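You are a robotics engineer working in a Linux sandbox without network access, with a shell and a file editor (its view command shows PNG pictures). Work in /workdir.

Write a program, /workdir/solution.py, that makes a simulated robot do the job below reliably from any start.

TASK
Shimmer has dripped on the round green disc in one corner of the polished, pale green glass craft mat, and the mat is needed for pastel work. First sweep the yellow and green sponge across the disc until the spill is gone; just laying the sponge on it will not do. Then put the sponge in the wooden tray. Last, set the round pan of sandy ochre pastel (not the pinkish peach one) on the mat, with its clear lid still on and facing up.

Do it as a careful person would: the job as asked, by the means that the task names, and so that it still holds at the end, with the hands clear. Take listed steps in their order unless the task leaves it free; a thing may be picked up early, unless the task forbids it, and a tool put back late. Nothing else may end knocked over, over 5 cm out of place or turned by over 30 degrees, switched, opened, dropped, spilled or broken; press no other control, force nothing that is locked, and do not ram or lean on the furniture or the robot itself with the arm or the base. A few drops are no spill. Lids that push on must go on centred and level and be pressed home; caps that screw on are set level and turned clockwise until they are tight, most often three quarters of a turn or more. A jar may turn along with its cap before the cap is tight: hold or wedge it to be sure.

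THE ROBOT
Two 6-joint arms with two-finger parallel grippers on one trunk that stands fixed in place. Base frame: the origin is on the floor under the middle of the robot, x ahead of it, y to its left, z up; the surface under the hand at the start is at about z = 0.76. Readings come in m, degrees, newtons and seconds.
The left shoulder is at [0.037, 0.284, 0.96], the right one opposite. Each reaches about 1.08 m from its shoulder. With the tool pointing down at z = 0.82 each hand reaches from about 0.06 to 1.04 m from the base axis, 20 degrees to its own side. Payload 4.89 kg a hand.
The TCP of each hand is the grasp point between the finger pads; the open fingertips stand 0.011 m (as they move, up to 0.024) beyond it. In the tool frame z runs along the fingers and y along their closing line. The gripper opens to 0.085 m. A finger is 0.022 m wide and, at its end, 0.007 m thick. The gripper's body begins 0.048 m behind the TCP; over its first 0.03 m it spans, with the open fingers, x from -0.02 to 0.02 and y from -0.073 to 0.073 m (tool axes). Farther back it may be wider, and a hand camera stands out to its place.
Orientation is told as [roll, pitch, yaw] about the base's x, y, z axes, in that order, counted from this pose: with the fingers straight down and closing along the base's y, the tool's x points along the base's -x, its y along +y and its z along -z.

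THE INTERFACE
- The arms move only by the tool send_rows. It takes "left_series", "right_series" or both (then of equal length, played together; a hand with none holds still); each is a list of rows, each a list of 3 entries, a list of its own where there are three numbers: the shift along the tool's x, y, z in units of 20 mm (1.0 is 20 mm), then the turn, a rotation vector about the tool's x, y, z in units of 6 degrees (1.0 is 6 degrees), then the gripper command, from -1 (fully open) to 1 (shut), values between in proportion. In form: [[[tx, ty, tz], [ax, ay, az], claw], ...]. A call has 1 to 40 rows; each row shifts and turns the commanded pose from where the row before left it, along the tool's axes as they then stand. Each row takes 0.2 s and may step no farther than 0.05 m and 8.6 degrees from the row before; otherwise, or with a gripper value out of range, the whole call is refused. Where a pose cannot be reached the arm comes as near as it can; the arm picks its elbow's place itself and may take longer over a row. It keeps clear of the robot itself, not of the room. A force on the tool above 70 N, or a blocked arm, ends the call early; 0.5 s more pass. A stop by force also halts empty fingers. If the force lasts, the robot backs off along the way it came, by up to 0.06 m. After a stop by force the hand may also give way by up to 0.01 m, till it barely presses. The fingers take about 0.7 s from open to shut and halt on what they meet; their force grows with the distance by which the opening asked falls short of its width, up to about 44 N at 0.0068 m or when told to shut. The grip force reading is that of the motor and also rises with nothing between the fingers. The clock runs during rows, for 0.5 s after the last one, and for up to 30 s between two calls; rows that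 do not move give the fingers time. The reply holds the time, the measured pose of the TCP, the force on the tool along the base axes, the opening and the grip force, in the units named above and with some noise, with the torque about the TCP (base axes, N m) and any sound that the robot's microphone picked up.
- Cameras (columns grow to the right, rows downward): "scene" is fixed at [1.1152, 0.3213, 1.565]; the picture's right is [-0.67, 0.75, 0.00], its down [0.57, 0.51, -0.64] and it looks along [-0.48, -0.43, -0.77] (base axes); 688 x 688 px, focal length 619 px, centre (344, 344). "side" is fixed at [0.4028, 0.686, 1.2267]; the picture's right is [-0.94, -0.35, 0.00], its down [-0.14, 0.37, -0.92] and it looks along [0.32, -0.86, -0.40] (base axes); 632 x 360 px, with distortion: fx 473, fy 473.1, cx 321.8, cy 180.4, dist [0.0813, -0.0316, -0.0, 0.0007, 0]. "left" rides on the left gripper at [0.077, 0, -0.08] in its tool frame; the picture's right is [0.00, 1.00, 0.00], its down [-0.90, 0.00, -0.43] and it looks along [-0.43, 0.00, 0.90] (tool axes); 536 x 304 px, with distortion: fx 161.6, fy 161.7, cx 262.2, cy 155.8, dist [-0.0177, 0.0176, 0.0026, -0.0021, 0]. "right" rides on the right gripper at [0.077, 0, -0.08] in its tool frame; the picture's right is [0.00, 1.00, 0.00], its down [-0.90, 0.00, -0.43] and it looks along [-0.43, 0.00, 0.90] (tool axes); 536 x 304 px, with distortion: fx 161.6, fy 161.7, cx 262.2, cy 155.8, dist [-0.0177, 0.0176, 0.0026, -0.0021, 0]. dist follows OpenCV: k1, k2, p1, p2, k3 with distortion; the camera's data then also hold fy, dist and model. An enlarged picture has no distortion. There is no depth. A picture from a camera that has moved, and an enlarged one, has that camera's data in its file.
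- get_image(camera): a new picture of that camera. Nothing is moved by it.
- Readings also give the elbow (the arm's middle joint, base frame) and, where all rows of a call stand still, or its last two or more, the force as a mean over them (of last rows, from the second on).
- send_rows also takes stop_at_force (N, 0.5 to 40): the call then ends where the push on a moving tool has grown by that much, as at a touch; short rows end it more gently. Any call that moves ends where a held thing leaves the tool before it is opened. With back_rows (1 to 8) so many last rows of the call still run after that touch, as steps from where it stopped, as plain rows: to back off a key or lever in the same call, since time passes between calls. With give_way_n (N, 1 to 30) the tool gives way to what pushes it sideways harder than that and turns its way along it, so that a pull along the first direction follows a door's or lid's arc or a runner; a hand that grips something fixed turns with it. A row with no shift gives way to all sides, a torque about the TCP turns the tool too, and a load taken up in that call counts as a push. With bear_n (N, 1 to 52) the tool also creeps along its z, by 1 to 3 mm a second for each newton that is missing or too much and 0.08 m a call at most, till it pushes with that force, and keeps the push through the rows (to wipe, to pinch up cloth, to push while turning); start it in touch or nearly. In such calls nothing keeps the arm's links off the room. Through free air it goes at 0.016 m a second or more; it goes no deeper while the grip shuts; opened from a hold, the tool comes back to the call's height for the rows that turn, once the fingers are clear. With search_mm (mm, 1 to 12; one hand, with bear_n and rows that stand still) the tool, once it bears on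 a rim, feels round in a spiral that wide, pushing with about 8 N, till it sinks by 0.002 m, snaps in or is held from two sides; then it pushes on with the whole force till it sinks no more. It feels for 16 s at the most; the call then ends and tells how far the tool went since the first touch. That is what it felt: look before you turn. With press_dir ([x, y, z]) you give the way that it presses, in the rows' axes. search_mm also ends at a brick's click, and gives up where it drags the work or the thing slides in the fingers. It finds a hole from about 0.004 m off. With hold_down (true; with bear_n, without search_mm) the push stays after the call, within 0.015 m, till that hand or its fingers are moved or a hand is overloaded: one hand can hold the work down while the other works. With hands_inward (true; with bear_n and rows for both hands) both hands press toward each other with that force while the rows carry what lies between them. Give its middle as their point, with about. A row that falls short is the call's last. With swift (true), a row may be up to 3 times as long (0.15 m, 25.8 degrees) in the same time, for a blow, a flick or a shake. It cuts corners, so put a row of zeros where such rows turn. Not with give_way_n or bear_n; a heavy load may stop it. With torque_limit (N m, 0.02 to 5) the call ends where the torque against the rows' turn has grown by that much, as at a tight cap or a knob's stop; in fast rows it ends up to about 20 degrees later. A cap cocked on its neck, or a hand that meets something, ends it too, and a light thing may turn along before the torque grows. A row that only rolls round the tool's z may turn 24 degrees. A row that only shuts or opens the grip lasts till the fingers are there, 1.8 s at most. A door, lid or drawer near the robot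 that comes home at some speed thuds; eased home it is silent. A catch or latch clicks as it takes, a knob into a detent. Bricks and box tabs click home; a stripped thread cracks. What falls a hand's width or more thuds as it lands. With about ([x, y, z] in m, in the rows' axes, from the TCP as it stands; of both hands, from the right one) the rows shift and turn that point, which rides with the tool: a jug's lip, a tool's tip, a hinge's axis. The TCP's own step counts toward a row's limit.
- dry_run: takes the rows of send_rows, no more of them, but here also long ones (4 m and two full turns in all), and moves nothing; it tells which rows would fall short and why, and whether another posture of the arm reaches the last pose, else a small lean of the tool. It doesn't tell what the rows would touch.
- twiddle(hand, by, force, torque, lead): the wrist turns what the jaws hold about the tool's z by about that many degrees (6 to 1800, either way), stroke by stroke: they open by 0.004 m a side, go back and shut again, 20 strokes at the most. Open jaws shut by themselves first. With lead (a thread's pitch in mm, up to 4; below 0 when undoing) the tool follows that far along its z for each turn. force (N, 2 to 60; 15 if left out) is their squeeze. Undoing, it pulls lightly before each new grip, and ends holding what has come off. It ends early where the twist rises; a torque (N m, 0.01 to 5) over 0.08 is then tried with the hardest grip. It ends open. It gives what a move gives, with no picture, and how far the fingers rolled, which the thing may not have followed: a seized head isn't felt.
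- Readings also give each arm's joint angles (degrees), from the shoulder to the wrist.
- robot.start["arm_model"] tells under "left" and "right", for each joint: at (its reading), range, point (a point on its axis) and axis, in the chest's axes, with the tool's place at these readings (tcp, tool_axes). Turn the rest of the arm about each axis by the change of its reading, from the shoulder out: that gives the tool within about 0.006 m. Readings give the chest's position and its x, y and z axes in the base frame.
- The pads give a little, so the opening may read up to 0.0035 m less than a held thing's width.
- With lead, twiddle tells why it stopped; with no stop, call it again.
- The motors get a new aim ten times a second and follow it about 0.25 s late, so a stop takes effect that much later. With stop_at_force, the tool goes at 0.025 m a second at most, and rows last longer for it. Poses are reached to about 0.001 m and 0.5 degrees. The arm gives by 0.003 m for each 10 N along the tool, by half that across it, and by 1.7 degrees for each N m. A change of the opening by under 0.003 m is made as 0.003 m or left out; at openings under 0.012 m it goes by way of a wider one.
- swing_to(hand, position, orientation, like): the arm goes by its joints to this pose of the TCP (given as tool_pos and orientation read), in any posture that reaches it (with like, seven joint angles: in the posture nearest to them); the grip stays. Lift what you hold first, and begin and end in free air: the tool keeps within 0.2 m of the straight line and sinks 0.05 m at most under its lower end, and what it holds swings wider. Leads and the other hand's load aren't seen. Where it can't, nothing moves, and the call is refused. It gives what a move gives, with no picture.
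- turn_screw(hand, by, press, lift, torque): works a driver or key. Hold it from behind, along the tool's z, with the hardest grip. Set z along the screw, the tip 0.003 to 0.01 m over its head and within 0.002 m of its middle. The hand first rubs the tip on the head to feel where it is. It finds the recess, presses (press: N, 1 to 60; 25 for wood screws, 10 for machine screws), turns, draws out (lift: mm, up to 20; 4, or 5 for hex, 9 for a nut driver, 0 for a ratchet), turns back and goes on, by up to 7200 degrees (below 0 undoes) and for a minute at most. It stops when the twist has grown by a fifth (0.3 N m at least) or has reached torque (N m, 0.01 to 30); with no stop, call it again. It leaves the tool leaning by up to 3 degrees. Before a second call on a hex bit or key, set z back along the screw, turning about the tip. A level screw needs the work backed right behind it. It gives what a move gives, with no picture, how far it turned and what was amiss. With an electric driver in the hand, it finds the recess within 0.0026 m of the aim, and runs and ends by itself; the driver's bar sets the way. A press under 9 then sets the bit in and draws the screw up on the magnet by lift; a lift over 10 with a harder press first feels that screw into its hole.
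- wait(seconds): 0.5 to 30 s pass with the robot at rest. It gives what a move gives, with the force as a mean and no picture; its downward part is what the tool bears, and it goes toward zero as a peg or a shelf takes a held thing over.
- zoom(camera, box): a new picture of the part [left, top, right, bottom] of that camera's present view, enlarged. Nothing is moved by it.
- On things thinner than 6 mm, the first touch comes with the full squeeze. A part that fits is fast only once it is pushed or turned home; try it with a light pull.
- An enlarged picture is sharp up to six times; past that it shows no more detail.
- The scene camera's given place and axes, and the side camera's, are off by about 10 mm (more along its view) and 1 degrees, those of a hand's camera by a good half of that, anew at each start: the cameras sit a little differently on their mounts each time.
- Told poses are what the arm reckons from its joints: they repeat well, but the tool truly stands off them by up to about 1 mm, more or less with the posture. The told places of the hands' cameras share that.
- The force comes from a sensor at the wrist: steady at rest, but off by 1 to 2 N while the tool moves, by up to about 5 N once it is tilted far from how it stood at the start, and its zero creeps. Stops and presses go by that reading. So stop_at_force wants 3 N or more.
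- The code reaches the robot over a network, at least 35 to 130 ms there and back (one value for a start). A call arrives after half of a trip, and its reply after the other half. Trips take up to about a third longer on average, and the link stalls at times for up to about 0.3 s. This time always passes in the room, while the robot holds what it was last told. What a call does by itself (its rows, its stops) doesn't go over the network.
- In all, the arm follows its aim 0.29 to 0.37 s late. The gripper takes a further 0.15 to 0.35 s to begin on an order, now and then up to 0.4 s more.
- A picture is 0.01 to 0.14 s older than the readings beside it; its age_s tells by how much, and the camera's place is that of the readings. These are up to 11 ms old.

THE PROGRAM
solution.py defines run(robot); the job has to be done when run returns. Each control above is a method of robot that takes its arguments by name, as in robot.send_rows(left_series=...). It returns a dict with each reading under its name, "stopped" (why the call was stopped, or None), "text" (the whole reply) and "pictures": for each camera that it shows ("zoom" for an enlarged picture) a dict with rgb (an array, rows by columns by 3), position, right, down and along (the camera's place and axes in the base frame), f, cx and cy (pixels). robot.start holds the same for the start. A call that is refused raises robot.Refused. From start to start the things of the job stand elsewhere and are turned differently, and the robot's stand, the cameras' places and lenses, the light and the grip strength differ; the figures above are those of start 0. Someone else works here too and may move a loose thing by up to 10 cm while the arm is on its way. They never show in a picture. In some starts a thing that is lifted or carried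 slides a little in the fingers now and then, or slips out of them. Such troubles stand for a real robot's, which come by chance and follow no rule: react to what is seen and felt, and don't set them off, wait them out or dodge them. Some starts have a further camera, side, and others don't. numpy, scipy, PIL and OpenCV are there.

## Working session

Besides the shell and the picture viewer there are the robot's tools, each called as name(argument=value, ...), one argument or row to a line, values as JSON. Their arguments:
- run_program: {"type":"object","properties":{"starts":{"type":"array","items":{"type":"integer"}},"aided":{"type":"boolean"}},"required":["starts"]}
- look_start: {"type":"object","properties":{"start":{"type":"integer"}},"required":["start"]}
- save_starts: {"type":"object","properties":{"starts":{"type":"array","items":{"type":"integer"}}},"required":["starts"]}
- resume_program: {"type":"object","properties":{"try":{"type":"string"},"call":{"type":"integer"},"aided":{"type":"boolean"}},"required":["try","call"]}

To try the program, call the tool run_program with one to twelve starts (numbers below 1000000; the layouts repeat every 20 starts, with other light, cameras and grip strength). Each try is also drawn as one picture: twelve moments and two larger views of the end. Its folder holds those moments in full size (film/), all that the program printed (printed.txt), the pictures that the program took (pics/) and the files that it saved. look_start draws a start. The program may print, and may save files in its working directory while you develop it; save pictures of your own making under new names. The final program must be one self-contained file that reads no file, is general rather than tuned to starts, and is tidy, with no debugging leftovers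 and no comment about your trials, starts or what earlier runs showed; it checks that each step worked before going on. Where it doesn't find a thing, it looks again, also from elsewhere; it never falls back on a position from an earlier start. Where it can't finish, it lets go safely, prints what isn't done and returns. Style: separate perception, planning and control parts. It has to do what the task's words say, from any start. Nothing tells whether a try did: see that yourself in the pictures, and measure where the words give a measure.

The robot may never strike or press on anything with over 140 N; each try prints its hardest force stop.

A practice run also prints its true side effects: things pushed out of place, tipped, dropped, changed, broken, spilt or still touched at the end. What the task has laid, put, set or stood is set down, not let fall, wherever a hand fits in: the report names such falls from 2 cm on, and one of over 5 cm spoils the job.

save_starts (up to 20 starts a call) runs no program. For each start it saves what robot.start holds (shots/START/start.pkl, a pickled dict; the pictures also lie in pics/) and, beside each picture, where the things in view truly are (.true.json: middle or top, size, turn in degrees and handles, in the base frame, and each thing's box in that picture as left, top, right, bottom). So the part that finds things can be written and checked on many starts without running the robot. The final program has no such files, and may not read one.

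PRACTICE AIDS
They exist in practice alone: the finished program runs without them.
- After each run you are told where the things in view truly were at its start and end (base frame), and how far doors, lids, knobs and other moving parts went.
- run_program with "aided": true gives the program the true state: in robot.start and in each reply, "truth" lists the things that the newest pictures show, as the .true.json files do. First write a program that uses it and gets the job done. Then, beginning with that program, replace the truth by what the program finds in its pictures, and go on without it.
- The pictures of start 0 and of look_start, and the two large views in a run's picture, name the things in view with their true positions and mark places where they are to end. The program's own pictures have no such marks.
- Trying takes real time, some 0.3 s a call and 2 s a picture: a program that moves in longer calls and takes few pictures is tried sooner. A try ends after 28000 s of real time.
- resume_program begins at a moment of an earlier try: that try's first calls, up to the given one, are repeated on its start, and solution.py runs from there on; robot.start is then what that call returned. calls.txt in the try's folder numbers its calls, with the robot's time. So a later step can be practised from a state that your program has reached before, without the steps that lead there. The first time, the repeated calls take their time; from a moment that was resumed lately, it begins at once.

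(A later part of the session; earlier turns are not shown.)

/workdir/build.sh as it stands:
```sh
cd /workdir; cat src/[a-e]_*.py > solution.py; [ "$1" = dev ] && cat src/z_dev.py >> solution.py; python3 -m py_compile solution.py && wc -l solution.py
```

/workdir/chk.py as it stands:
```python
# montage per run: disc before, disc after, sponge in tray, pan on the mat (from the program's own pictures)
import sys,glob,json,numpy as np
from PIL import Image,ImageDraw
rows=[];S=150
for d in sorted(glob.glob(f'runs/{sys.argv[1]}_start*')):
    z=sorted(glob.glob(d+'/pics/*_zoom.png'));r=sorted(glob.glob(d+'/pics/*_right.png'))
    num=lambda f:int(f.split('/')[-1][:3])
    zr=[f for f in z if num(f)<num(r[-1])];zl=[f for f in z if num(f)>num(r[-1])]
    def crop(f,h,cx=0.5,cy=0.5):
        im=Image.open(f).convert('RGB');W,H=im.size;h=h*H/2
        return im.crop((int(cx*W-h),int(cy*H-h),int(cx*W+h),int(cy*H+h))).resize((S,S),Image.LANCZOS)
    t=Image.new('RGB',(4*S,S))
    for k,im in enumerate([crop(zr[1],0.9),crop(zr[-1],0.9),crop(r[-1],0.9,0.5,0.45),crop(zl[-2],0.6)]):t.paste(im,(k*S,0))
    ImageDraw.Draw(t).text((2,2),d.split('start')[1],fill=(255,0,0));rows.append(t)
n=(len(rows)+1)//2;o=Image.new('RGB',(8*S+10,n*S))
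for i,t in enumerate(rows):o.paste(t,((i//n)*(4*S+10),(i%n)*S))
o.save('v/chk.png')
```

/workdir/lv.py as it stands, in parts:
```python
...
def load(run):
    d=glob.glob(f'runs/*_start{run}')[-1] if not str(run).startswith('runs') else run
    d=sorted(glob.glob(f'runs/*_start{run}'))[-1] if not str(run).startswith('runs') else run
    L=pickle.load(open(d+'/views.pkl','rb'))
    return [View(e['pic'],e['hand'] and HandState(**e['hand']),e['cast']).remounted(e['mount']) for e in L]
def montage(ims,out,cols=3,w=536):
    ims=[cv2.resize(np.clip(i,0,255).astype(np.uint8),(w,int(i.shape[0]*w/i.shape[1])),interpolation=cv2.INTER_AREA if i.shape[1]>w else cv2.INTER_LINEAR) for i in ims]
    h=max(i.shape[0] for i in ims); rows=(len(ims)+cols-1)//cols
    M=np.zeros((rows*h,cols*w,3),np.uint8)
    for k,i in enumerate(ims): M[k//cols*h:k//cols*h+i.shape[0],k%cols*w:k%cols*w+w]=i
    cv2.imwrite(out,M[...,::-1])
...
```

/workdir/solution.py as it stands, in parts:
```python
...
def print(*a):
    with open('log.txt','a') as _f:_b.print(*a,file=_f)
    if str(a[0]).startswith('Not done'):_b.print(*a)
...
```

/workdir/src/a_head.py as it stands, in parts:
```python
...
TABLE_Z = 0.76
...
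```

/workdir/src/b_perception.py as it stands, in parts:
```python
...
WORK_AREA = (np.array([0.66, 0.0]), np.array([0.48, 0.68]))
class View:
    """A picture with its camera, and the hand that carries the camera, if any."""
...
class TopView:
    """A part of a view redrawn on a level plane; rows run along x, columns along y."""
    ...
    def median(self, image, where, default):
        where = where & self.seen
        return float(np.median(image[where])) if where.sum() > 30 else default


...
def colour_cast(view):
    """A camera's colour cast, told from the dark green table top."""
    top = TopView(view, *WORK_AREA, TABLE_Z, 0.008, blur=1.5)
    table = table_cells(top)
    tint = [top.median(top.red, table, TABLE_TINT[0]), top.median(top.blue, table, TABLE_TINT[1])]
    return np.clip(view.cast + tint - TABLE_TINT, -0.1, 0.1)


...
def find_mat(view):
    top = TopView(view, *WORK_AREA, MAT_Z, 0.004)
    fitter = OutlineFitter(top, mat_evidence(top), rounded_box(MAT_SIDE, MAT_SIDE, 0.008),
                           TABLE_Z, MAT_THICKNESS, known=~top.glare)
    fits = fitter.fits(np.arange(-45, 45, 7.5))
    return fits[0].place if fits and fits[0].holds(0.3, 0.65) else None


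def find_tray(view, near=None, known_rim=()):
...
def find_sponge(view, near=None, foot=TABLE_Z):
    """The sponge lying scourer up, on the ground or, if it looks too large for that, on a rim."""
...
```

```bash
cd /workdir && bash build.sh && awk 'length>100{print FNR": "length}' solution.py; grep -n -i "start\b\|trial\|debug\|truth\|open(\|pickle" solution.py | grep -v "start\.\(position\|yaw\|lean\|toward\)" ; python3 - <<'EOF'
import re,ast
s=open('/workdir/solution.py').read();ast.parse(s)
names=set(re.findall(r'^\s*def (\w+)',s,re.M))|set(re.findall(r'^class (\w+)',s,re.M))|set(n for l in re.findall(r'^([A-Z_, ]+) =',s,re.M) for n in re.findall(r'\w+',l))
print('unused:',[n for n in names if len(re.findall(r'\b'+n+r'\b',s))<2])
EOF
sed -n '/def carry_pan/,$p' solution.py; cp solution.py final_candidate.py
```

```text
1185 solution.py
523:        self.latest = dict(robot.start["pictures"])
713:        first_joint = np.array(robot.start["arm_model"][side]["point"][0])
714:        self.shoulder = (first_joint + robot.start["chest position"])[:2]
739:        start, axes, rows = self.pose, self.axes, []
752:            start = goal
831:        readings = dict(robot.start)
unused: []
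    def carry_pan(self, spot):
        """Grips the pan and lowers it onto the spot; tells whether it was held till it stood."""
        arm = self.left
        arm.set_opening(PAN_GRIP)
        arm.load = (2 * PAN_RADIUS, 2 * PAN_RADIUS, PAN_HEIGHT)
        held = arm.pose
        hang = held.position[2] - self.pan.foot
        goal = Pose(at_height(spot + held.position[:2] - self.pan.xy, MAT_Z + hang),
                    held.yaw, held.lean)
        z = TABLE_Z + PAN_CARRY + hang
        for pose, step in ((held.at(z), 0.01), (goal.at(z), 0.02)):
            if not arm.feels_load():
                return False
            arm.move(pose, step=step)
        if not arm.feels_load():
            return False
        arm.feel_down(arm.pose.at(goal.position[2] - MAT_THICKNESS - 0.003))
        return arm.feels_load() and arm.is_at(goal, 0.012)

    def choose_pan_spot(self, overview):
        ground = self.free_ground_on_mat(overview, self.pan.xy, PAN_RADIUS + 0.02)
        spot = plan_pan_spot(self.mat, ground, self.pan)
        if spot is None:
            raise GiveUp("no free spot was seen on the mat")
        return spot

    def place_pan(self):
        """Sets the pan down till pictures show it pastel side up and wholly on the mat."""
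        arm = self.left
        overview = self.study_mat(arm)
        self.pan = pick_ochre(find_pans(overview)) or self.search_pan()
        for _ in range(TRIES + 2):
            spot = self.choose_pan_spot(overview)
            set_down = False
            if self.reach_round_pan():
                set_down = self.carry_pan(spot)
                self.pan = arm.let_go()
                self.hover_over_pan()
            overview = self.mat_view(arm)
            self.mat = find_mat(overview) or self.search(arm, "mat", find_mat)
            if set_down and mat_margin(self.mat, self.pan.xy) > PAN_RADIUS + 0.005:
                return
        raise GiveUp("the pan does not stand on the mat")

    # ---- Ending -------------------------------------------------------------

    def clear_hands(self):
        """Sets down whatever is still held and takes both hands away from the table."""
        for arm in (self.right, self.left):
            if arm.load is not None:
                arm.feel_down(arm.pose.at(TABLE_Z + fingertip_reach(arm.reading("opening"))))
                arm.let_go()
            if not arm.is_at(REST_POSES[arm.side], 0.02):
                arm.travel(REST_POSES[arm.side])


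def run(robot):
    job = Job(robot)
    steps = [("finding the things", job.survey),
             ("wiping the spill off the disc", job.wipe_spill),
             ("putting the sponge in the tray", job.stow_sponge),
             ("setting the ochre pan on the mat", job.place_pan)]
    try:
        while steps:
            steps[0][1]()
            print(f"Done: {steps.pop(0)[0]}.")
    except (GiveUp, robot.Refused) as reason:
        print(f"Not done: {'; '.join(name for name, _ in steps)} ({reason}).")
    try:
        job.clear_hands()
    except robot.Refused as reason:
        print(f"Not done: taking the hands clear ({reason}).")
```

run_program(
  starts=[8807,41228,569,130510,77771,2452,603313,9934,15675,444456,28897,6018],
)

```text
start 8807: the program ran to its end; ended at 98 s after 67 calls; force stops 0; side effects: none; picture: runs/016_start8807/film.png
truly, at the start (base frame, m): sponge middle [0.458, 0.172, 0.776]; wooden drying tray top [0.414, -0.182, 0.765], turned -159.0 degrees; ochre pastel pan middle [0.851, 0.227, 0.767], turned -4.0 degrees; glass craft mat middle [0.79, -0.033, 0.762], turned -90.0 degrees; empty cellophane sleeve middle [0.742, 0.299, 0.76], its own corners [[0.669, 0.324, 0.76], [0.689, 0.242, 0.761], [0.815, 0.273, 0.762], [0.795, 0.356, 0.762]], 100% lying open; blue card offcut middle [0.665, 0.47, 0.76], turned 14.0 degrees; fine red paintbrush middle [0.51, 0.37, 0.762], turned -90.0 degrees; ochre pastel lid middle [0.851, 0.227, 0.772], turned -4.0 degrees; wooden drying tray middle [0.414, -0.182, 0.771], turned -159.0 degrees; blank card middle [0.89, 0.425, 0.76], turned -2.0 degrees; peach pastel lid middle [0.942, 0.233, 0.772], turned 13.0 degrees; peach pastel pan middle [0.942, 0.233, 0.767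], turned 13.0 degrees; yellow card offcut middle [0.69, 0.61, 0.76], turned 0.0 degrees; red rubber stamp strip middle [0.777, -0.294, 0.762], turned -99.0 degrees; cloud stencil pack middle [0.772, -0.274, 0.764], turned -81.0 degrees; landscape card middle [0.798, -0.088, 0.767], turned -136.0 degrees
truly, at the end (base frame, m): sponge middle [0.413, -0.183, 0.781]; wooden drying tray top [0.414, -0.182, 0.765], turned -159.0 degrees; ochre pastel pan middle [0.771, 0.042, 0.772], turned 0.0 degrees; glass craft mat middle [0.79, -0.033, 0.762], turned -90.0 degrees; fine red paintbrush middle [0.51, 0.37, 0.762], turned -90.0 degrees; navy card middle [0.69, -0.47, 0.76], turned -4.0 degrees; blue card offcut middle [0.665, 0.47, 0.76], turned 14.0 degrees; yellow card offcut middle [0.69, 0.61, 0.76], turned 0.0 degrees; wooden drying tray middle [0.414, -0.182, 0.771], turned -159.0 degrees; blue wiping cloth middle [0.65, -0.75, 0.761], its own corners [[0.575, -0.688, 0.761], [0.589, -0.823, 0.761], [0.723, -0.81, 0.761], [0.708, -0.676, 0.761]], 100% lying open; red rubber stamp strip middle [0.777, -0.294, 0.762], turned -99.0 degrees; cloud stencil pack middle [0.772, -0.274, 0.764], turned -81.0 degrees
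Done: finding the things.
Done: wiping the spill off the disc.
Done: putting the sponge in the tray.
Done: setting the ochre pan on the mat.

start 41228: the program ran to its end; ended at 101 s after 67 calls; force stops 0; side effects: none; picture: runs/016_start41228/film.png
truly, at the start (base frame, m): sponge middle [0.413, 0.25, 0.776]; wooden drying tray top [0.398, 0.05, 0.765], turned 120.0 degrees; ochre pastel pan middle [0.851, 0.277, 0.767], turned -4.0 degrees; glass craft mat middle [0.79, 0.017, 0.762], turned -90.0 degrees; fine red paintbrush middle [0.51, 0.42, 0.762], turned -90.0 degrees; empty cellophane sleeve middle [0.742, 0.349, 0.76], its own corners [[0.669, 0.374, 0.76], [0.689, 0.292, 0.761], [0.815, 0.323, 0.762], [0.795, 0.406, 0.762]], 100% lying open; red rubber stamp strip middle [0.777, -0.244, 0.762], turned -99.0 degrees; cloud stencil pack middle [0.772, -0.224, 0.764], turned -81.0 degrees; blue card offcut middle [0.665, 0.52, 0.76], turned 14.0 degrees; landscape card middle [0.798, -0.038, 0.767], turned -136.0 degrees; navy card middle [0.69, -0.42, 0.76], turned -4.0 degrees; ochre pastel lid middle [0.851, 0.277, 0.772], turned -4.0 degrees; clear shimmer pot middle [0.892, -0.058, 0.775], turned -90.0 degrees; wooden drying tray middle [0.398, 0.05, 0.771], turned 120.0 degrees; small glaze swatch middle [0.933, -0.236, 0.763], turned -62.0 degrees; clear pot lid middle [0.935, -0.233, 0.765], turned 136.0 degrees
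truly, at the end (base frame, m): sponge middle [0.398, 0.051, 0.781]; wooden drying tray top [0.398, 0.05, 0.765], turned 120.0 degrees; ochre pastel pan middle [0.772, 0.089, 0.772], turned -4.0 degrees; glass craft mat middle [0.79, 0.017, 0.762], turned -90.0 degrees; fine red paintbrush middle [0.51, 0.42, 0.762], turned -90.0 degrees; blue card offcut middle [0.665, 0.52, 0.76], turned 14.0 degrees; navy card middle [0.69, -0.42, 0.76], turned -4.0 degrees; yellow card offcut middle [0.69, 0.66, 0.76], turned 0.0 degrees; blue wiping cloth middle [0.65, -0.7, 0.761], its own corners [[0.575, -0.638, 0.761], [0.589, -0.773, 0.761], [0.723, -0.76, 0.761], [0.708, -0.626, 0.761]], 100% lying open; empty cellophane sleeve middle [0.742, 0.349, 0.76], its own corners [[0.669, 0.374, 0.76], [0.689, 0.292, 0.761], [0.815, 0.323, 0.762], [0.795, 0.406, 0.762]], 100% lying open; red rubber stamp strip middle [0.777, -0.244, 0.762], turned -99.0 degrees
Done: finding the things.
Done: wiping the spill off the disc.
Done: putting the sponge in the tray.
Done: setting the ochre pan on the mat.

start 569: the program ran to its end; ended at 100 s after 69 calls; force stops 0; side effects: none; picture: runs/016_start569/film.png
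truly, at the start (base frame, m): sponge middle [0.541, 0.087, 0.776]; wooden drying tray top [0.51, -0.362, 0.765], turned -14.0 degrees; ochre pastel pan middle [0.851, 0.227, 0.767], turned -4.0 degrees; glass craft mat middle [0.79, -0.033, 0.762], turned -90.0 degrees; wooden drying tray middle [0.51, -0.362, 0.771], turned -14.0 degrees; empty cellophane sleeve middle [0.742, 0.299, 0.76], its own corners [[0.669, 0.324, 0.76], [0.689, 0.242, 0.761], [0.815, 0.274, 0.762], [0.795, 0.356, 0.762]], 100% lying open; navy card middle [0.69, -0.47, 0.76], turned -4.0 degrees; ochre pastel lid middle [0.851, 0.227, 0.772], turned -4.0 degrees; red rubber stamp strip middle [0.777, -0.294, 0.762], turned -99.0 degrees; cloud stencil pack middle [0.772, -0.274, 0.764], turned -81.0 degrees; fine red paintbrush middle [0.51, 0.37, 0.762], turned -90.0 degrees; blue card offcut middle [0.665, 0.47, 0.76], turned 14.0 degrees; peach pastel lid middle [0.942, 0.233, 0.772], turned 13.0 degrees; peach pastel pan middle [0.942, 0.233, 0.767], turned 13.0 degrees; blank card middle [0.89, 0.425, 0.76], turned -2.0 degrees; landscape card middle [0.798, -0.088, 0.767], turned -136.0 degrees
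truly, at the end (base frame, m): sponge middle [0.511, -0.364, 0.781]; wooden drying tray top [0.51, -0.362, 0.765], turned -14.0 degrees; ochre pastel pan middle [0.772, 0.038, 0.772], turned 0.0 degrees; glass craft mat middle [0.79, -0.033, 0.762], turned -90.0 degrees; wooden drying tray middle [0.51, -0.362, 0.771], turned -14.0 degrees; fine red paintbrush middle [0.51, 0.37, 0.762], turned -90.0 degrees; navy card middle [0.69, -0.47, 0.76], turned -4.0 degrees; blue card offcut middle [0.665, 0.47, 0.76], turned 14.0 degrees; yellow card offcut middle [0.69, 0.61, 0.76], turned 0.0 degrees; blue wiping cloth middle [0.65, -0.75, 0.761], its own corners [[0.575, -0.688, 0.761], [0.589, -0.823, 0.761], [0.723, -0.81, 0.761], [0.709, -0.675, 0.761]], 100% lying open; red rubber stamp strip middle [0.777, -0.294, 0.762], turned -99.0 degrees; cloud stencil pack middle [0.772, -0.274, 0.764], turned -81.0 degrees
truly, parts that move: heat tool switch slides from 0 (shut) to 12 (open) mm: 0 at the start, 0 to 0 on the way, 0 at the end
Done: finding the things.
Done: wiping the spill off the disc.
Done: putting the sponge in the tray.
Done: setting the ochre pan on the mat.

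start 130510: the program ran to its end; ended at 95 s after 67 calls; force stops 0; side effects: none; picture: runs/016_start130510/film.png
truly, at the start (base frame, m): sponge middle [0.338, 0.043, 0.776]; wooden drying tray top [0.386, -0.173, 0.765], turned 70.0 degrees; ochre pastel pan middle [0.801, 0.277, 0.767], turned -4.0 degrees; glass craft mat middle [0.74, 0.017, 0.762], turned -90.0 degrees; empty cellophane sleeve middle [0.692, 0.349, 0.76], its own corners [[0.619, 0.374, 0.76], [0.639, 0.292, 0.761], [0.765, 0.323, 0.762], [0.745, 0.406, 0.762]], 100% lying open; ochre pastel lid middle [0.801, 0.277, 0.772], turned -4.0 degrees; blue card offcut middle [0.615, 0.52, 0.76], turned 14.0 degrees; red rubber stamp strip middle [0.727, -0.244, 0.762], turned -99.0 degrees; cloud stencil pack middle [0.722, -0.224, 0.764], turned -81.0 degrees; fine red paintbrush middle [0.46, 0.42, 0.762], turned -90.0 degrees; peach pastel lid middle [0.892, 0.283, 0.772], turned 13.0 degrees; blank card middle [0.84, 0.475, 0.76], turned -2.0 degrees; peach pastel pan middle [0.892, 0.283, 0.767], turned 13.0 degrees; landscape card middle [0.748, -0.038, 0.767], turned -136.0 degrees; navy card middle [0.64, -0.42, 0.76], turned -4.0 degrees; wooden drying tray middle [0.386, -0.173, 0.771], turned 70.0 degrees
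truly, at the end (base frame, m): sponge middle [0.386, -0.173, 0.781]; wooden drying tray top [0.386, -0.173, 0.765], turned 70.0 degrees; ochre pastel pan middle [0.722, 0.089, 0.772], turned -4.0 degrees; glass craft mat middle [0.74, 0.017, 0.762], turned -90.0 degrees; navy card middle [0.64, -0.42, 0.76], turned -4.0 degrees; fine red paintbrush middle [0.46, 0.42, 0.762], turned -90.0 degrees; blue card offcut middle [0.615, 0.52, 0.76], turned 14.0 degrees; yellow card offcut middle [0.64, 0.66, 0.76], turned 0.0 degrees; blue wiping cloth middle [0.6, -0.7, 0.761], its own corners [[0.525, -0.638, 0.761], [0.539, -0.773, 0.761], [0.673, -0.76, 0.761], [0.658, -0.626, 0.761]], 100% lying open; wooden drying tray middle [0.386, -0.173, 0.771], turned 70.0 degrees; empty cellophane sleeve middle [0.692, 0.349, 0.76], its own corners [[0.619, 0.374, 0.76], [0.639, 0.292, 0.761], [0.765, 0.323, 0.762], [0.745, 0.406, 0.762]], 100% lying open; red rubber stamp strip middle [0.727, -0.244, 0.762], turned -99.0 degrees; heat tool switch middle [0.822, -0.6, 0.819], slid to 0.0 (shut 0.0, open 0.012); cloud stencil pack middle [0.722, -0.224, 0.764], turned -81.0 degrees; purple heat tool middle [0.802, -0.6, 0.788], turned 180.0 degrees
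truly, parts that move: heat tool switch slides from 0 (shut) to 12 (open) mm: 0 at the start, 0 to 0 on the way, 0 at the end
Done: finding the things.
Done: wiping the spill off the disc.
Done: putting the sponge in the tray.
Done: setting the ochre pan on the mat.

start 77771: the program ran to its end; ended at 103 s after 67 calls; force stops 0; side effects: none; picture: runs/016_start77771/film.png
truly, at the start (base frame, m): sponge middle [0.382, 0.113, 0.776]; wooden drying tray top [0.504, -0.26, 0.765], turned 100.0 degrees; ochre pastel pan middle [0.851, 0.177, 0.767], turned -4.0 degrees; glass craft mat middle [0.79, -0.083, 0.762], turned -90.0 degrees; wooden drying tray middle [0.504, -0.26, 0.771], turned 100.0 degrees; fine red paintbrush middle [0.51, 0.32, 0.762], turned -90.0 degrees; empty cellophane sleeve middle [0.742, 0.249, 0.76], its own corners [[0.669, 0.274, 0.76], [0.689, 0.192, 0.761], [0.815, 0.223, 0.762], [0.795, 0.306, 0.762]], 100% lying open; blue card offcut middle [0.665, 0.42, 0.76], turned 14.0 degrees; ochre pastel lid middle [0.851, 0.177, 0.772], turned -4.0 degrees; red rubber stamp strip middle [0.777, -0.344, 0.762], turned -99.0 degrees; cloud stencil pack middle [0.772, -0.324, 0.764], turned -81.0 degrees; landscape card middle [0.798, -0.138, 0.767], turned -136.0 degrees; navy card middle [0.69, -0.52, 0.76], turned -4.0 degrees
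truly, at the end (base frame, m): sponge middle [0.502, -0.259, 0.781]; wooden drying tray top [0.504, -0.26, 0.765], turned 100.0 degrees; ochre pastel pan middle [0.771, -0.01, 0.772], turned -4.0 degrees; glass craft mat middle [0.79, -0.083, 0.762], turned -90.0 degrees; wooden drying tray middle [0.504, -0.26, 0.771], turned 100.0 degrees; navy card middle [0.69, -0.52, 0.76], turned -4.0 degrees; yellow card offcut middle [0.69, 0.56, 0.76], turned 0.0 degrees; blue card offcut middle [0.665, 0.42, 0.76], turned 14.0 degrees; fine red paintbrush middle [0.51, 0.32, 0.762], turned -90.0 degrees; red rubber stamp strip middle [0.777, -0.344, 0.762], turned -99.0 degrees; cloud stencil pack middle [0.772, -0.324, 0.764], turned -81.0 degrees
Done: finding the things.
Done: wiping the spill off the disc.
Done: putting the sponge in the tray.
Done: setting the ochre pan on the mat.

start 2452: the program ran to its end; ended at 96 s after 67 calls; force stops 0; side effects: none; picture: runs/016_start2452/film.png
truly, at the start (base frame, m): sponge middle [0.33, 0.18, 0.776]; wooden drying tray top [0.348, -0.277, 0.765], turned 131.0 degrees; ochre pastel pan middle [0.801, 0.177, 0.767], turned -4.0 degrees; glass craft mat middle [0.74, -0.083, 0.762], turned -90.0 degrees; cloud stencil pack middle [0.722, -0.324, 0.764], turned -81.0 degrees; red rubber stamp strip middle [0.727, -0.344, 0.762], turned -99.0 degrees; landscape card middle [0.748, -0.138, 0.767], turned -136.0 degrees; empty cellophane sleeve middle [0.692, 0.249, 0.76], its own corners [[0.619, 0.274, 0.76], [0.639, 0.192, 0.761], [0.765, 0.223, 0.762], [0.745, 0.306, 0.762]], 100% lying open; clear shimmer pot middle [0.842, -0.158, 0.775], turned -90.0 degrees; fine red paintbrush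 middle [0.46, 0.32, 0.762], turned -90.0 degrees; ochre pastel lid middle [0.801, 0.177, 0.772], turned -4.0 degrees; clear pot lid middle [0.885, -0.333, 0.765], turned 136.0 degrees; small glaze swatch middle [0.883, -0.336, 0.763], turned -62.0 degrees; navy card middle [0.64, -0.52, 0.76], turned -4.0 degrees; wooden drying tray middle [0.348, -0.277, 0.771], turned 131.0 degrees; blue card offcut middle [0.615, 0.42, 0.76], turned 14.0 degrees
truly, at the end (base frame, m): sponge middle [0.349, -0.279, 0.781]; wooden drying tray top [0.348, -0.277, 0.765], turned 131.0 degrees; ochre pastel pan middle [0.735, -0.006, 0.772], turned -4.0 degrees; glass craft mat middle [0.74, -0.083, 0.762], turned -90.0 degrees; navy card middle [0.64, -0.52, 0.76], turned -4.0 degrees; yellow card offcut middle [0.64, 0.56, 0.76], turned 0.0 degrees; wooden drying tray middle [0.348, -0.277, 0.771], turned 131.0 degrees; blue card offcut middle [0.615, 0.42, 0.76], turned 14.0 degrees; fine red paintbrush middle [0.46, 0.32, 0.762], turned -90.0 degrees; red rubber stamp strip middle [0.727, -0.344, 0.762], turned -99.0 degrees; cloud stencil pack middle [0.722, -0.324, 0.764], turned -81.0 degrees; blue wiping cloth middle [0.6, -0.8, 0.761], its own corners [[0.525, -0.738, 0.761], [0.539, -0.873, 0.761], [0.673, -0.86, 0.761], [0.658, -0.726, 0.761]], 100% lying open
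Done: finding the things.
Done: wiping the spill off the disc.
Done: putting the sponge in the tray.
Done: setting the ochre pan on the mat.

start 603313: the program ran to its end; ended at 100 s after 67 calls; force stops 0; side effects: none; picture: runs/016_start603313/film.png
truly, at the start (base frame, m): sponge middle [0.392, -0.023, 0.776]; wooden drying tray top [0.433, -0.436, 0.765], turned 24.0 degrees; ochre pastel pan middle [0.851, 0.177, 0.767], turned -4.0 degrees; glass craft mat middle [0.79, -0.083, 0.762], turned -90.0 degrees; wooden drying tray middle [0.433, -0.436, 0.771], turned 24.0 degrees; empty cellophane sleeve middle [0.742, 0.249, 0.76], its own corners [[0.669, 0.274, 0.76], [0.689, 0.192, 0.761], [0.815, 0.223, 0.762], [0.795, 0.306, 0.762]], 100% lying open; ochre pastel lid middle [0.851, 0.177, 0.772], turned -4.0 degrees; red rubber stamp strip middle [0.777, -0.344, 0.762], turned -99.0 degrees; fine red paintbrush middle [0.51, 0.32, 0.762], turned -90.0 degrees; cloud stencil pack middle [0.772, -0.324, 0.764], turned -81.0 degrees; navy card middle [0.69, -0.52, 0.76], turned -4.0 degrees; landscape card middle [0.798, -0.138, 0.767], turned -136.0 degrees; blue card offcut middle [0.665, 0.42, 0.76], turned 14.0 degrees; peach pastel lid middle [0.942, 0.183, 0.772], turned 13.0 degrees; peach pastel pan middle [0.942, 0.183, 0.767], turned 13.0 degrees; clear shimmer pot middle [0.892, -0.158, 0.775], turned -90.0 degrees
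truly, at the end (base frame, m): sponge middle [0.433, -0.437, 0.781]; wooden drying tray top [0.433, -0.436, 0.765], turned 24.0 degrees; ochre pastel pan middle [0.772, -0.011, 0.772], turned 0.0 degrees; glass craft mat middle [0.79, -0.083, 0.762], turned -90.0 degrees; wooden drying tray middle [0.433, -0.436, 0.771], turned 24.0 degrees; navy card middle [0.69, -0.52, 0.76], turned -4.0 degrees; yellow card offcut middle [0.69, 0.56, 0.76], turned 0.0 degrees; blue card offcut middle [0.665, 0.42, 0.76], turned 14.0 degrees; fine red paintbrush middle [0.51, 0.32, 0.762], turned -90.0 degrees; red rubber stamp strip middle [0.777, -0.344, 0.762], turned -99.0 degrees; cloud stencil pack middle [0.772, -0.324, 0.764], turned -81.0 degrees
Done: finding the things.
Done: wiping the spill off the disc.
Done: putting the sponge in the tray.
Done: setting the ochre pan on the mat.

start 9934: the program ran to its end; ended at 96 s after 67 calls; force stops 0; side effects: none; picture: runs/016_start9934/film.png
truly, at the start (base frame, m): sponge middle [0.304, 0.043, 0.776]; wooden drying tray top [0.372, -0.158, 0.765], turned -52.0 degrees; ochre pastel pan middle [0.801, 0.227, 0.767], turned -4.0 degrees; glass craft mat middle [0.74, -0.033, 0.762], turned -90.0 degrees; ochre pastel lid middle [0.801, 0.227, 0.772], turned -4.0 degrees; empty cellophane sleeve middle [0.692, 0.299, 0.76], its own corners [[0.619, 0.324, 0.76], [0.639, 0.242, 0.761], [0.765, 0.273, 0.762], [0.745, 0.356, 0.762]], 100% lying open; red rubber stamp strip middle [0.727, -0.294, 0.762], turned -99.0 degrees; cloud stencil pack middle [0.722, -0.274, 0.764], turned -81.0 degrees; peach pastel lid middle [0.892, 0.233, 0.772], turned 13.0 degrees; peach pastel pan middle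 [0.892, 0.233, 0.767], turned 13.0 degrees; navy card middle [0.64, -0.47, 0.76], turned -4.0 degrees; landscape card middle [0.748, -0.088, 0.767], turned -136.0 degrees; small glaze swatch middle [0.883, -0.286, 0.763], turned -62.0 degrees; clear pot lid middle [0.885, -0.283, 0.765], turned 136.0 degrees; blank card middle [0.84, 0.425, 0.76], turned -2.0 degrees; clear shimmer pot middle [0.842, -0.108, 0.775], turned -90.0 degrees
truly, at the end (base frame, m): sponge middle [0.369, -0.159, 0.781]; wooden drying tray top [0.372, -0.158, 0.765], turned -52.0 degrees; ochre pastel pan middle [0.713, 0.035, 0.772], turned -4.0 degrees; glass craft mat middle [0.74, -0.033, 0.762], turned -90.0 degrees; navy card middle [0.64, -0.47, 0.76], turned -4.0 degrees; blue card offcut middle [0.615, 0.47, 0.76], turned 14.0 degrees; yellow card offcut middle [0.64, 0.61, 0.76], turned 0.0 degrees; fine red paintbrush middle [0.46, 0.37, 0.762], turned -90.0 degrees; red rubber stamp strip middle [0.727, -0.294, 0.762], turned -99.0 degrees; wooden drying tray middle [0.372, -0.158, 0.771], turned -52.0 degrees; blue wiping cloth middle [0.6, -0.75, 0.761], its own corners [[0.525, -0.688, 0.761], [0.539, -0.823, 0.761], [0.673, -0.81, 0.761], [0.658, -0.676, 0.761]], 100% lying open; cloud stencil pack middle [0.722, -0.274, 0.764], turned -81.0 degrees; empty cellophane sleeve middle [0.692, 0.299, 0.76], its own corners [[0.619, 0.324, 0.76], [0.639, 0.242, 0.761], [0.765, 0.273, 0.762], [0.745, 0.356, 0.762]], 100% lying open; heat tool switch middle [0.822, -0.65, 0.819], slid to 0.0 (shut 0.0, open 0.012)
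truly, parts that move: heat tool switch slides from 0 (shut) to 12 (open) mm: 0 at the start, 0 to 0 on the way, 0 at the end
Done: finding the things.
Done: wiping the spill off the disc.
Done: putting the sponge in the tray.
Done: setting the ochre pan on the mat.

start 15675: the program ran to its end; ended at 98 s after 67 calls; force stops 0; side effects: none; picture: runs/016_start15675/film.png
truly, at the start (base frame, m): sponge middle [0.395, 0.019, 0.776]; wooden drying tray top [0.442, -0.348, 0.765], turned 14.0 degrees; ochre pastel pan middle [0.851, 0.227, 0.767], turned -4.0 degrees; glass craft mat middle [0.79, -0.033, 0.762], turned -90.0 degrees; navy card middle [0.69, -0.47, 0.76], turned -4.0 degrees; wooden drying tray middle [0.442, -0.348, 0.771], turned 14.0 degrees; fine red paintbrush middle [0.51, 0.37, 0.762], turned -90.0 degrees; red rubber stamp strip middle [0.777, -0.294, 0.762], turned -99.0 degrees; cloud stencil pack middle [0.772, -0.274, 0.764], turned -81.0 degrees; empty cellophane sleeve middle [0.742, 0.299, 0.76], its own corners [[0.669, 0.324, 0.76], [0.689, 0.242, 0.761], [0.815, 0.274, 0.762], [0.795, 0.356, 0.762]], 100% lying open; blue card offcut middle [0.665, 0.47, 0.76], turned 14.0 degrees; ochre pastel lid middle [0.851, 0.227, 0.772], turned -4.0 degrees; small glaze swatch middle [0.934, -0.286, 0.763], turned -62.0 degrees; clear pot lid middle [0.935, -0.283, 0.765], turned 136.0 degrees; landscape card middle [0.798, -0.088, 0.767], turned -136.0 degrees; heat tool switch middle [0.872, -0.65, 0.819], slid to 0.0 (shut 0.0, open 0.012)
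truly, at the end (base frame, m): sponge middle [0.441, -0.349, 0.781]; wooden drying tray top [0.442, -0.348, 0.765], turned 14.0 degrees; ochre pastel pan middle [0.77, 0.039, 0.772], turned -4.0 degrees; glass craft mat middle [0.79, -0.033, 0.762], turned -90.0 degrees; wooden drying tray middle [0.442, -0.348, 0.771], turned 14.0 degrees; fine red paintbrush middle [0.51, 0.37, 0.762], turned -90.0 degrees; navy card middle [0.69, -0.47, 0.76], turned -4.0 degrees; blue card offcut middle [0.665, 0.47, 0.76], turned 14.0 degrees; yellow card offcut middle [0.69, 0.61, 0.76], turned 0.0 degrees; blue wiping cloth middle [0.65, -0.75, 0.761], its own corners [[0.575, -0.688, 0.761], [0.589, -0.823, 0.761], [0.723, -0.81, 0.761], [0.709, -0.675, 0.761]], 100% lying open; red rubber stamp strip middle [0.777, -0.294, 0.762], turned -99.0 degrees; cloud stencil pack middle [0.772, -0.274, 0.764], turned -81.0 degrees
truly, parts that move: heat tool switch slides from 0 (shut) to 12 (open) mm: 0 at the start, 0 to 0 on the way, 0 at the end
Done: finding the things.
Done: wiping the spill off the disc.
Done: putting the sponge in the tray.
Done: setting the ochre pan on the mat.

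start 444456: the program ran to its end; ended at 94 s after 67 calls; force stops 0; side effects: none; picture: runs/016_start444456/film.png
truly, at the start (base frame, m): sponge middle [0.499, 0.041, 0.776]; wooden drying tray top [0.42, -0.387, 0.765], turned -72.0 degrees; ochre pastel pan middle [0.801, 0.227, 0.767], turned -4.0 degrees; glass craft mat middle [0.74, -0.033, 0.762], turned -90.0 degrees; empty cellophane sleeve middle [0.692, 0.299, 0.76], its own corners [[0.619, 0.324, 0.76], [0.639, 0.242, 0.761], [0.765, 0.273, 0.762], [0.745, 0.356, 0.762]], 100% lying open; fine red paintbrush middle [0.46, 0.37, 0.762], turned -90.0 degrees; ochre pastel lid middle [0.801, 0.227, 0.772], turned -4.0 degrees; wooden drying tray middle [0.42, -0.387, 0.771], turned -72.0 degrees; landscape card middle [0.748, -0.088, 0.767], turned -136.0 degrees; red rubber stamp strip middle [0.727, -0.294, 0.762], turned -99.0 degrees; cloud stencil pack middle [0.722, -0.274, 0.764], turned -81.0 degrees; navy card middle [0.64, -0.47, 0.76], turned -4.0 degrees; blue card offcut middle [0.615, 0.47, 0.76], turned 14.0 degrees; peach pastel lid middle [0.892, 0.233, 0.772], turned 13.0 degrees; peach pastel pan middle [0.892, 0.233, 0.767], turned 13.0 degrees; clear shimmer pot middle [0.842, -0.108, 0.775], turned -90.0 degrees
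truly, at the end (base frame, m): sponge middle [0.417, -0.387, 0.781]; wooden drying tray top [0.42, -0.387, 0.765], turned -72.0 degrees; ochre pastel pan middle [0.722, 0.039, 0.772], turned -4.0 degrees; glass craft mat middle [0.74, -0.033, 0.762], turned -90.0 degrees; wooden drying tray middle [0.42, -0.387, 0.771], turned -72.0 degrees; navy card middle [0.64, -0.47, 0.76], turned -4.0 degrees; blue card offcut middle [0.615, 0.47, 0.76], turned 14.0 degrees; yellow card offcut middle [0.64, 0.61, 0.76], turned 0.0 degrees; fine red paintbrush middle [0.46, 0.37, 0.762], turned -90.0 degrees; red rubber stamp strip middle [0.727, -0.294, 0.762], turned -99.0 degrees; blue wiping cloth middle [0.6, -0.75, 0.761], its own corners [[0.525, -0.688, 0.761], [0.539, -0.823, 0.761], [0.673, -0.81, 0.761], [0.658, -0.676, 0.761]], 100% lying open; cloud stencil pack middle [0.722, -0.274, 0.764], turned -81.0 degrees; empty cellophane sleeve middle [0.692, 0.299, 0.76], its own corners [[0.619, 0.324, 0.76], [0.639, 0.242, 0.761], [0.765, 0.273, 0.762], [0.745, 0.356, 0.762]], 100% lying open; heat tool switch middle [0.822, -0.65, 0.819], slid to 0.0 (shut 0.0, open 0.012)
truly, parts that move: heat tool switch slides from 0 (shut) to 12 (open) mm: 0 at the start, 0 to 0 on the way, 0 at the end
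Done: finding the things.
Done: wiping the spill off the disc.
Done: putting the sponge in the tray.
Done: setting the ochre pan on the mat.

start 28897: the program ran to its end; ended at 97 s after 67 calls; force stops 0; side effects: none; picture: runs/016_start28897/film.png
truly, at the start (base frame, m): sponge middle [0.597, 0.067, 0.776]; wooden drying tray top [0.458, -0.275, 0.765], turned 174.0 degrees; ochre pastel pan middle [0.901, 0.177, 0.767], turned -4.0 degrees; glass craft mat middle [0.84, -0.083, 0.762], turned -90.0 degrees; empty cellophane sleeve middle [0.792, 0.249, 0.76], its own corners [[0.719, 0.274, 0.76], [0.739, 0.192, 0.761], [0.865, 0.223, 0.762], [0.845, 0.306, 0.762]], 100% lying open; blue card offcut middle [0.715, 0.42, 0.76], turned 14.0 degrees; fine red paintbrush middle [0.56, 0.32, 0.762], turned -90.0 degrees; ochre pastel lid middle [0.901, 0.177, 0.772], turned -4.0 degrees; blank card middle [0.94, 0.375, 0.76], turned -2.0 degrees; wooden drying tray middle [0.458, -0.275, 0.771], turned 174.0 degrees; yellow card offcut middle [0.74, 0.56, 0.76], turned 0.0 degrees; red rubber stamp strip middle [0.827, -0.344, 0.762], turned -99.0 degrees; cloud stencil pack middle [0.822, -0.324, 0.764], turned -81.0 degrees; peach pastel lid middle [0.992, 0.183, 0.772], turned 13.0 degrees; peach pastel pan middle [0.992, 0.183, 0.767], turned 13.0 degrees; navy card middle [0.74, -0.52, 0.76], turned -4.0 degrees
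truly, at the end (base frame, m): sponge middle [0.457, -0.273, 0.781]; wooden drying tray top [0.458, -0.275, 0.765], turned 174.0 degrees; ochre pastel pan middle [0.821, -0.01, 0.772], turned -3.0 degrees; glass craft mat middle [0.84, -0.083, 0.762], turned -90.0 degrees; wooden drying tray middle [0.458, -0.275, 0.771], turned 174.0 degrees; fine red paintbrush middle [0.56, 0.32, 0.762], turned -90.0 degrees; navy card middle [0.74, -0.52, 0.76], turned -4.0 degrees; yellow card offcut middle [0.74, 0.56, 0.76], turned 0.0 degrees; blue card offcut middle [0.715, 0.42, 0.76], turned 14.0 degrees; red rubber stamp strip middle [0.827, -0.344, 0.762], turned -99.0 degrees
Done: finding the things.
Done: wiping the spill off the disc.
Done: putting the sponge in the tray.
Done: setting the ochre pan on the mat.

start 6018: the program ran to its end; ended at 98 s after 67 calls; force stops 0; side effects: none; picture: runs/016_start6018/film.png
truly, at the start (base frame, m): sponge middle [0.453, 0.2, 0.776]; wooden drying tray top [0.306, -0.041, 0.765], turned -85.0 degrees; ochre pastel pan middle [0.801, 0.227, 0.767], turned -4.0 degrees; glass craft mat middle [0.74, -0.033, 0.762], turned -90.0 degrees; fine red paintbrush middle [0.46, 0.37, 0.762], turned -90.0 degrees; blue card offcut middle [0.615, 0.47, 0.76], turned 14.0 degrees; empty cellophane sleeve middle [0.692, 0.299, 0.76], its own corners [[0.619, 0.324, 0.76], [0.639, 0.242, 0.761], [0.765, 0.273, 0.762], [0.745, 0.356, 0.762]], 100% lying open; landscape card middle [0.748, -0.088, 0.767], turned -136.0 degrees; cloud stencil pack middle [0.722, -0.274, 0.764], turned -81.0 degrees; red rubber stamp strip middle [0.727, -0.294, 0.762], turned -99.0 degrees; ochre pastel lid middle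 [0.801, 0.227, 0.772], turned -4.0 degrees; clear shimmer pot middle [0.842, -0.108, 0.775], turned -90.0 degrees; yellow card offcut middle [0.64, 0.61, 0.76], turned 0.0 degrees; blank card middle [0.84, 0.425, 0.76], turned -2.0 degrees; wooden drying tray middle [0.306, -0.041, 0.771], turned -85.0 degrees; navy card middle [0.64, -0.47, 0.76], turned -4.0 degrees
truly, at the end (base frame, m): sponge middle [0.309, -0.04, 0.781]; wooden drying tray top [0.306, -0.041, 0.765], turned -85.0 degrees; ochre pastel pan middle [0.72, 0.04, 0.772], turned -4.0 degrees; glass craft mat middle [0.74, -0.033, 0.762], turned -90.0 degrees; navy card middle [0.64, -0.47, 0.76], turned -4.0 degrees; blue card offcut middle [0.615, 0.47, 0.76], turned 14.0 degrees; yellow card offcut middle [0.64, 0.61, 0.76], turned 0.0 degrees; red rubber stamp strip middle [0.727, -0.294, 0.762], turned -99.0 degrees; blue wiping cloth middle [0.6, -0.75, 0.761], its own corners [[0.525, -0.688, 0.761], [0.539, -0.823, 0.761], [0.673, -0.81, 0.761], [0.658, -0.676, 0.761]], 100% lying open; cloud stencil pack middle [0.722, -0.274, 0.764], turned -81.0 degrees; empty cellophane sleeve middle [0.692, 0.299, 0.76], its own corners [[0.619, 0.324, 0.76], [0.639, 0.242, 0.761], [0.765, 0.273, 0.762], [0.745, 0.356, 0.762]], 100% lying open; heat tool switch middle [0.822, -0.65, 0.819], slid to 0.0 (shut 0.0, open 0.012)
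truly, parts that move: heat tool switch slides from 0 (shut) to 12 (open) mm: 0 at the start, 0 to 0 on the way, 0 at the end
Done: finding the things.
Done: wiping the spill off the disc.
Done: putting the sponge in the tray.
Done: setting the ochre pan on the mat.
```

```bash
cd /workdir; python3 chk.py 016; cmp solution.py runs/016_start569/solution.py && echo same; f(){ awk '{$1="";print}' $1 | sed 's/[0-9.]\+//g' | cut -c1-40; }; diff <(f runs/016_start8807/calls.txt) <(f runs/016_start569/calls.txt); sed -n '33,42p' runs/016_start569/calls.txt | cut -c1-140
```

```text
same
3a4,5
>   s get_image
>   s get_image
33 52.5 s send_rows
34 52.5 s get_image
35 54.4 s send_rows
36 57.4 s send_rows
37 59.1 s send_rows
38 60.7 s send_rows
39 62.2 s send_rows
40 62.3 s get_image
41 63.9 s send_rows
42 67.0 s send_rows
```

View /workdir/v/chk.png

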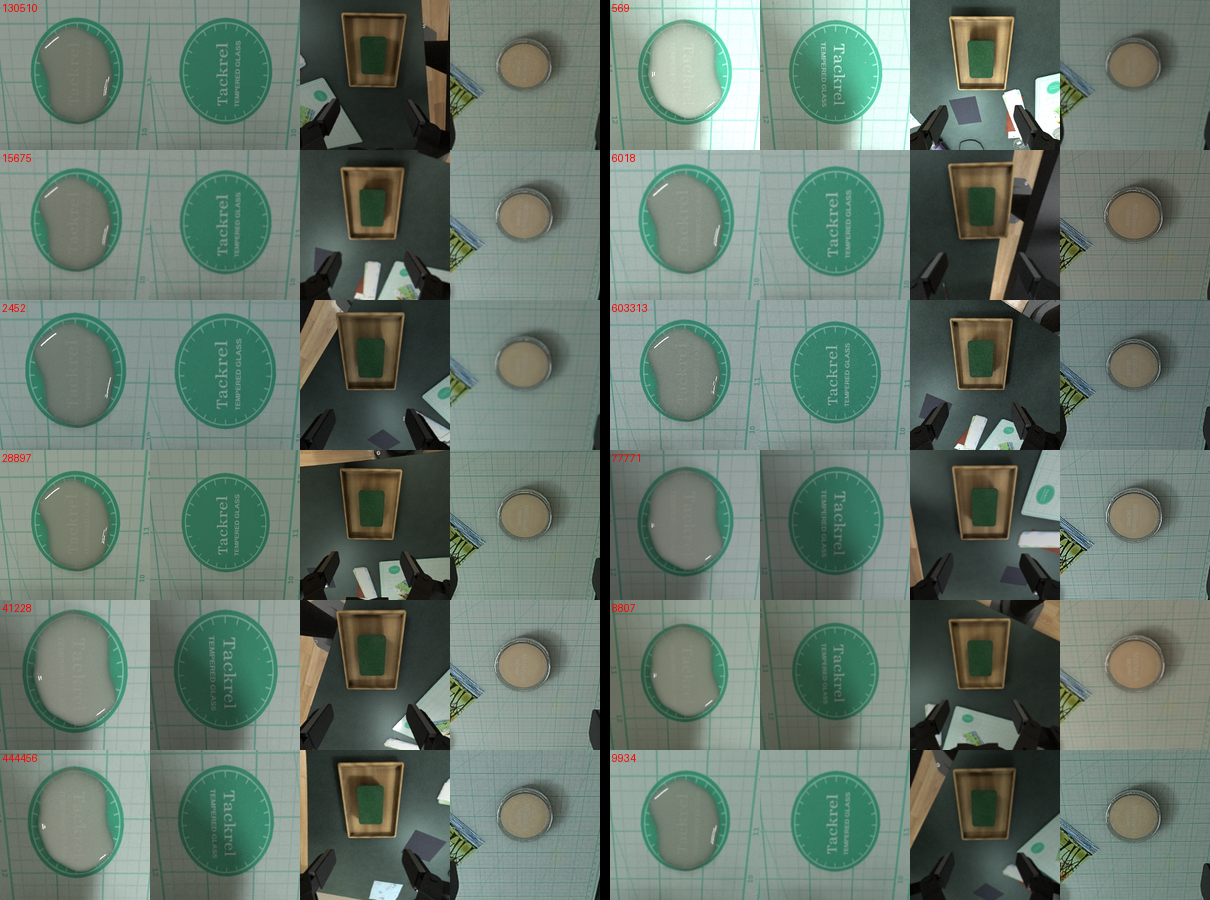

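View /workdir/runs/016_start569/film.png

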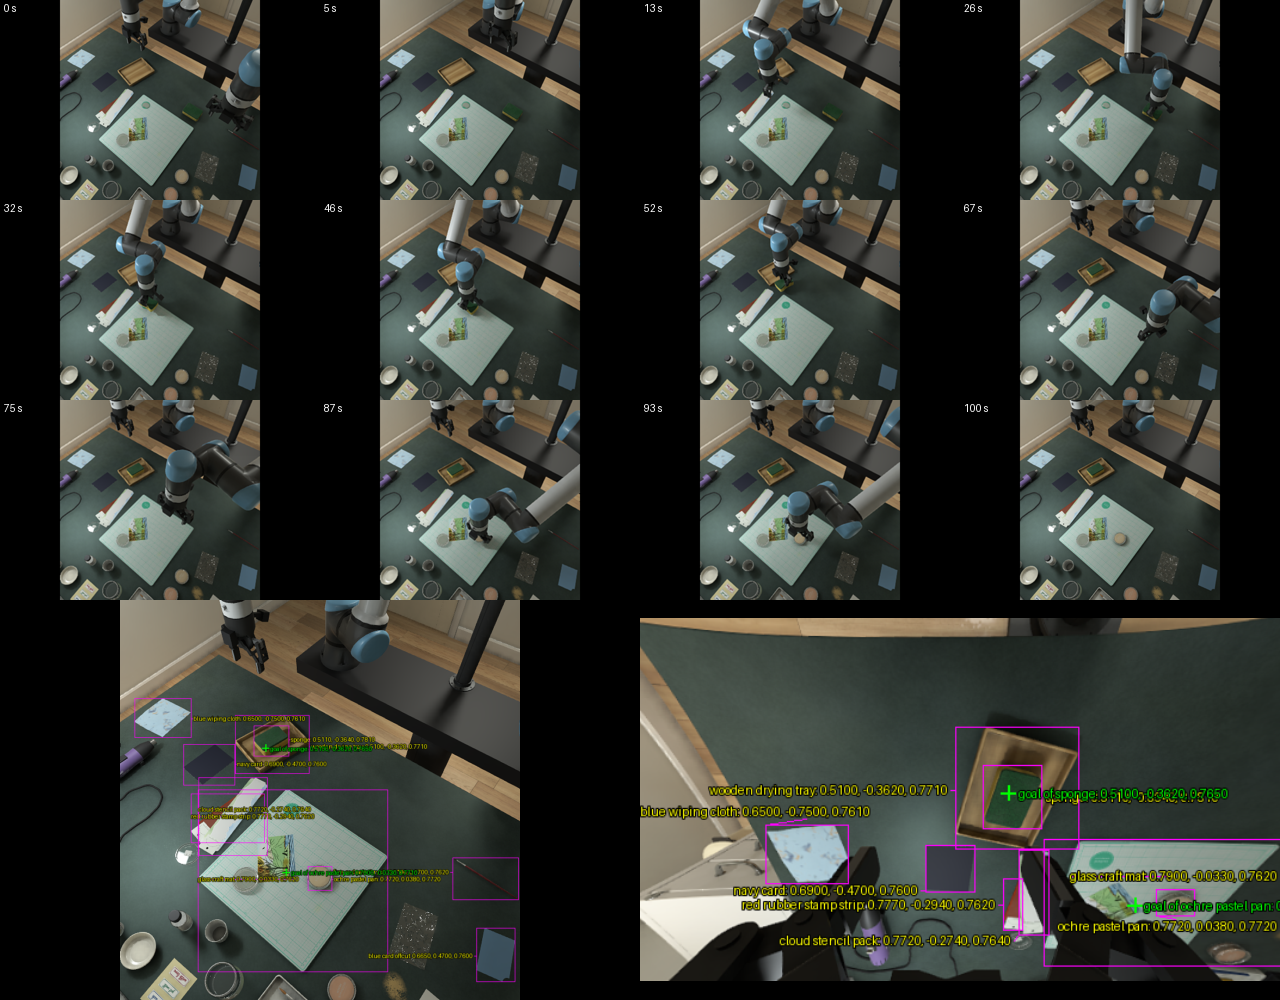

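```bash
cd /workdir && cat > t16.py <<'EOF'
from lv import *
from PIL import Image
import os
def pic(f):
    j=json.load(open(f[:-4]+'.json'));j['rgb']=np.array(Image.open(f).convert('RGB'));return j
R=[]
for d in sorted(glob.glob('runs/0*')):
    s=int(d.split('start')[1])
    if s<30: continue
    r=[]
    for cam in ('right','left'):
        v=View(pic(f'{d}/pics/000_{cam}.png'));top=TopView(v,*WORK_AREA,TABLE_Z,0.008,blur=1.5)
        t=top.seen&(top.red<-0.09)&(top.red>-0.36)&(top.light>22)&(top.light<110)
        m=top.seen&(np.abs(top.xy-[0.79,-0.03]).max(-1)<0.12)
        r+=[np.median(top.light[t]),np.percentile(top.light[m],75)]
    R.append((s,*r))
R=np.array(R);print(len(R));print(np.percentile(R[:,1:],[0,10,50,90,100],axis=0).round())
print(R[np.argsort(-R[:,2])[:4]].round());print(R[np.argsort(-R[:,4])[:4]].round())
d='runs/016_start569'
p=pic(d+'/pics/003_right.png');v=View(p,None,colour_cast(View(pic(d+'/pics/000_right.png'))));print(v.cast,find_sponge(v) is not None,find_tray(v) is not None,find_mat(v) is not None)
fs=sorted(glob.glob(d+'/pics/*.png'));print([os.path.basename(f)[:-4] for f in fs][:14])
montage([pic(f)['rgb'] for f in (d+'/pics/000_right.png',d+'/pics/003_right.png',[f for f in fs if 'zoom' in f][0])],'v/a.png',3,420)
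EOF
python3 t16.py
```

```text
49
[[ 51. 131.  39. 125.]
 [ 56. 140.  46. 162.]
 [ 64. 161.  53. 187.]
 [ 74. 190.  67. 225.]
 [ 82. 255.  94. 244.]]
[[5.6900e+02 8.2000e+01 2.5500e+02 4.7000e+01 1.6400e+02]
 [4.8000e+01 7.1000e+01 2.2800e+02 5.3000e+01 1.9400e+02]
 [3.9000e+01 7.4000e+01 2.1100e+02 6.0000e+01 2.0000e+02]
 [4.1228e+04 6.4000e+01 1.9300e+02 5.4000e+01 2.2900e+02]]
[[15675.    68.   156.    72.   244.]
 [ 1055.    74.   190.    72.   236.]
 [ 8807.    63.   181.    94.   235.]
 [41228.    64.   193.    54.   229.]]
[-0.00500289  0.00822294] True True False
['000_left', '000_right', '000_scene', '000_side', '003_right', '004_right', '006_scene', '008_right', '011_right', '013_right', '014_zoom', '017_right', '019_right', '021_right']
```

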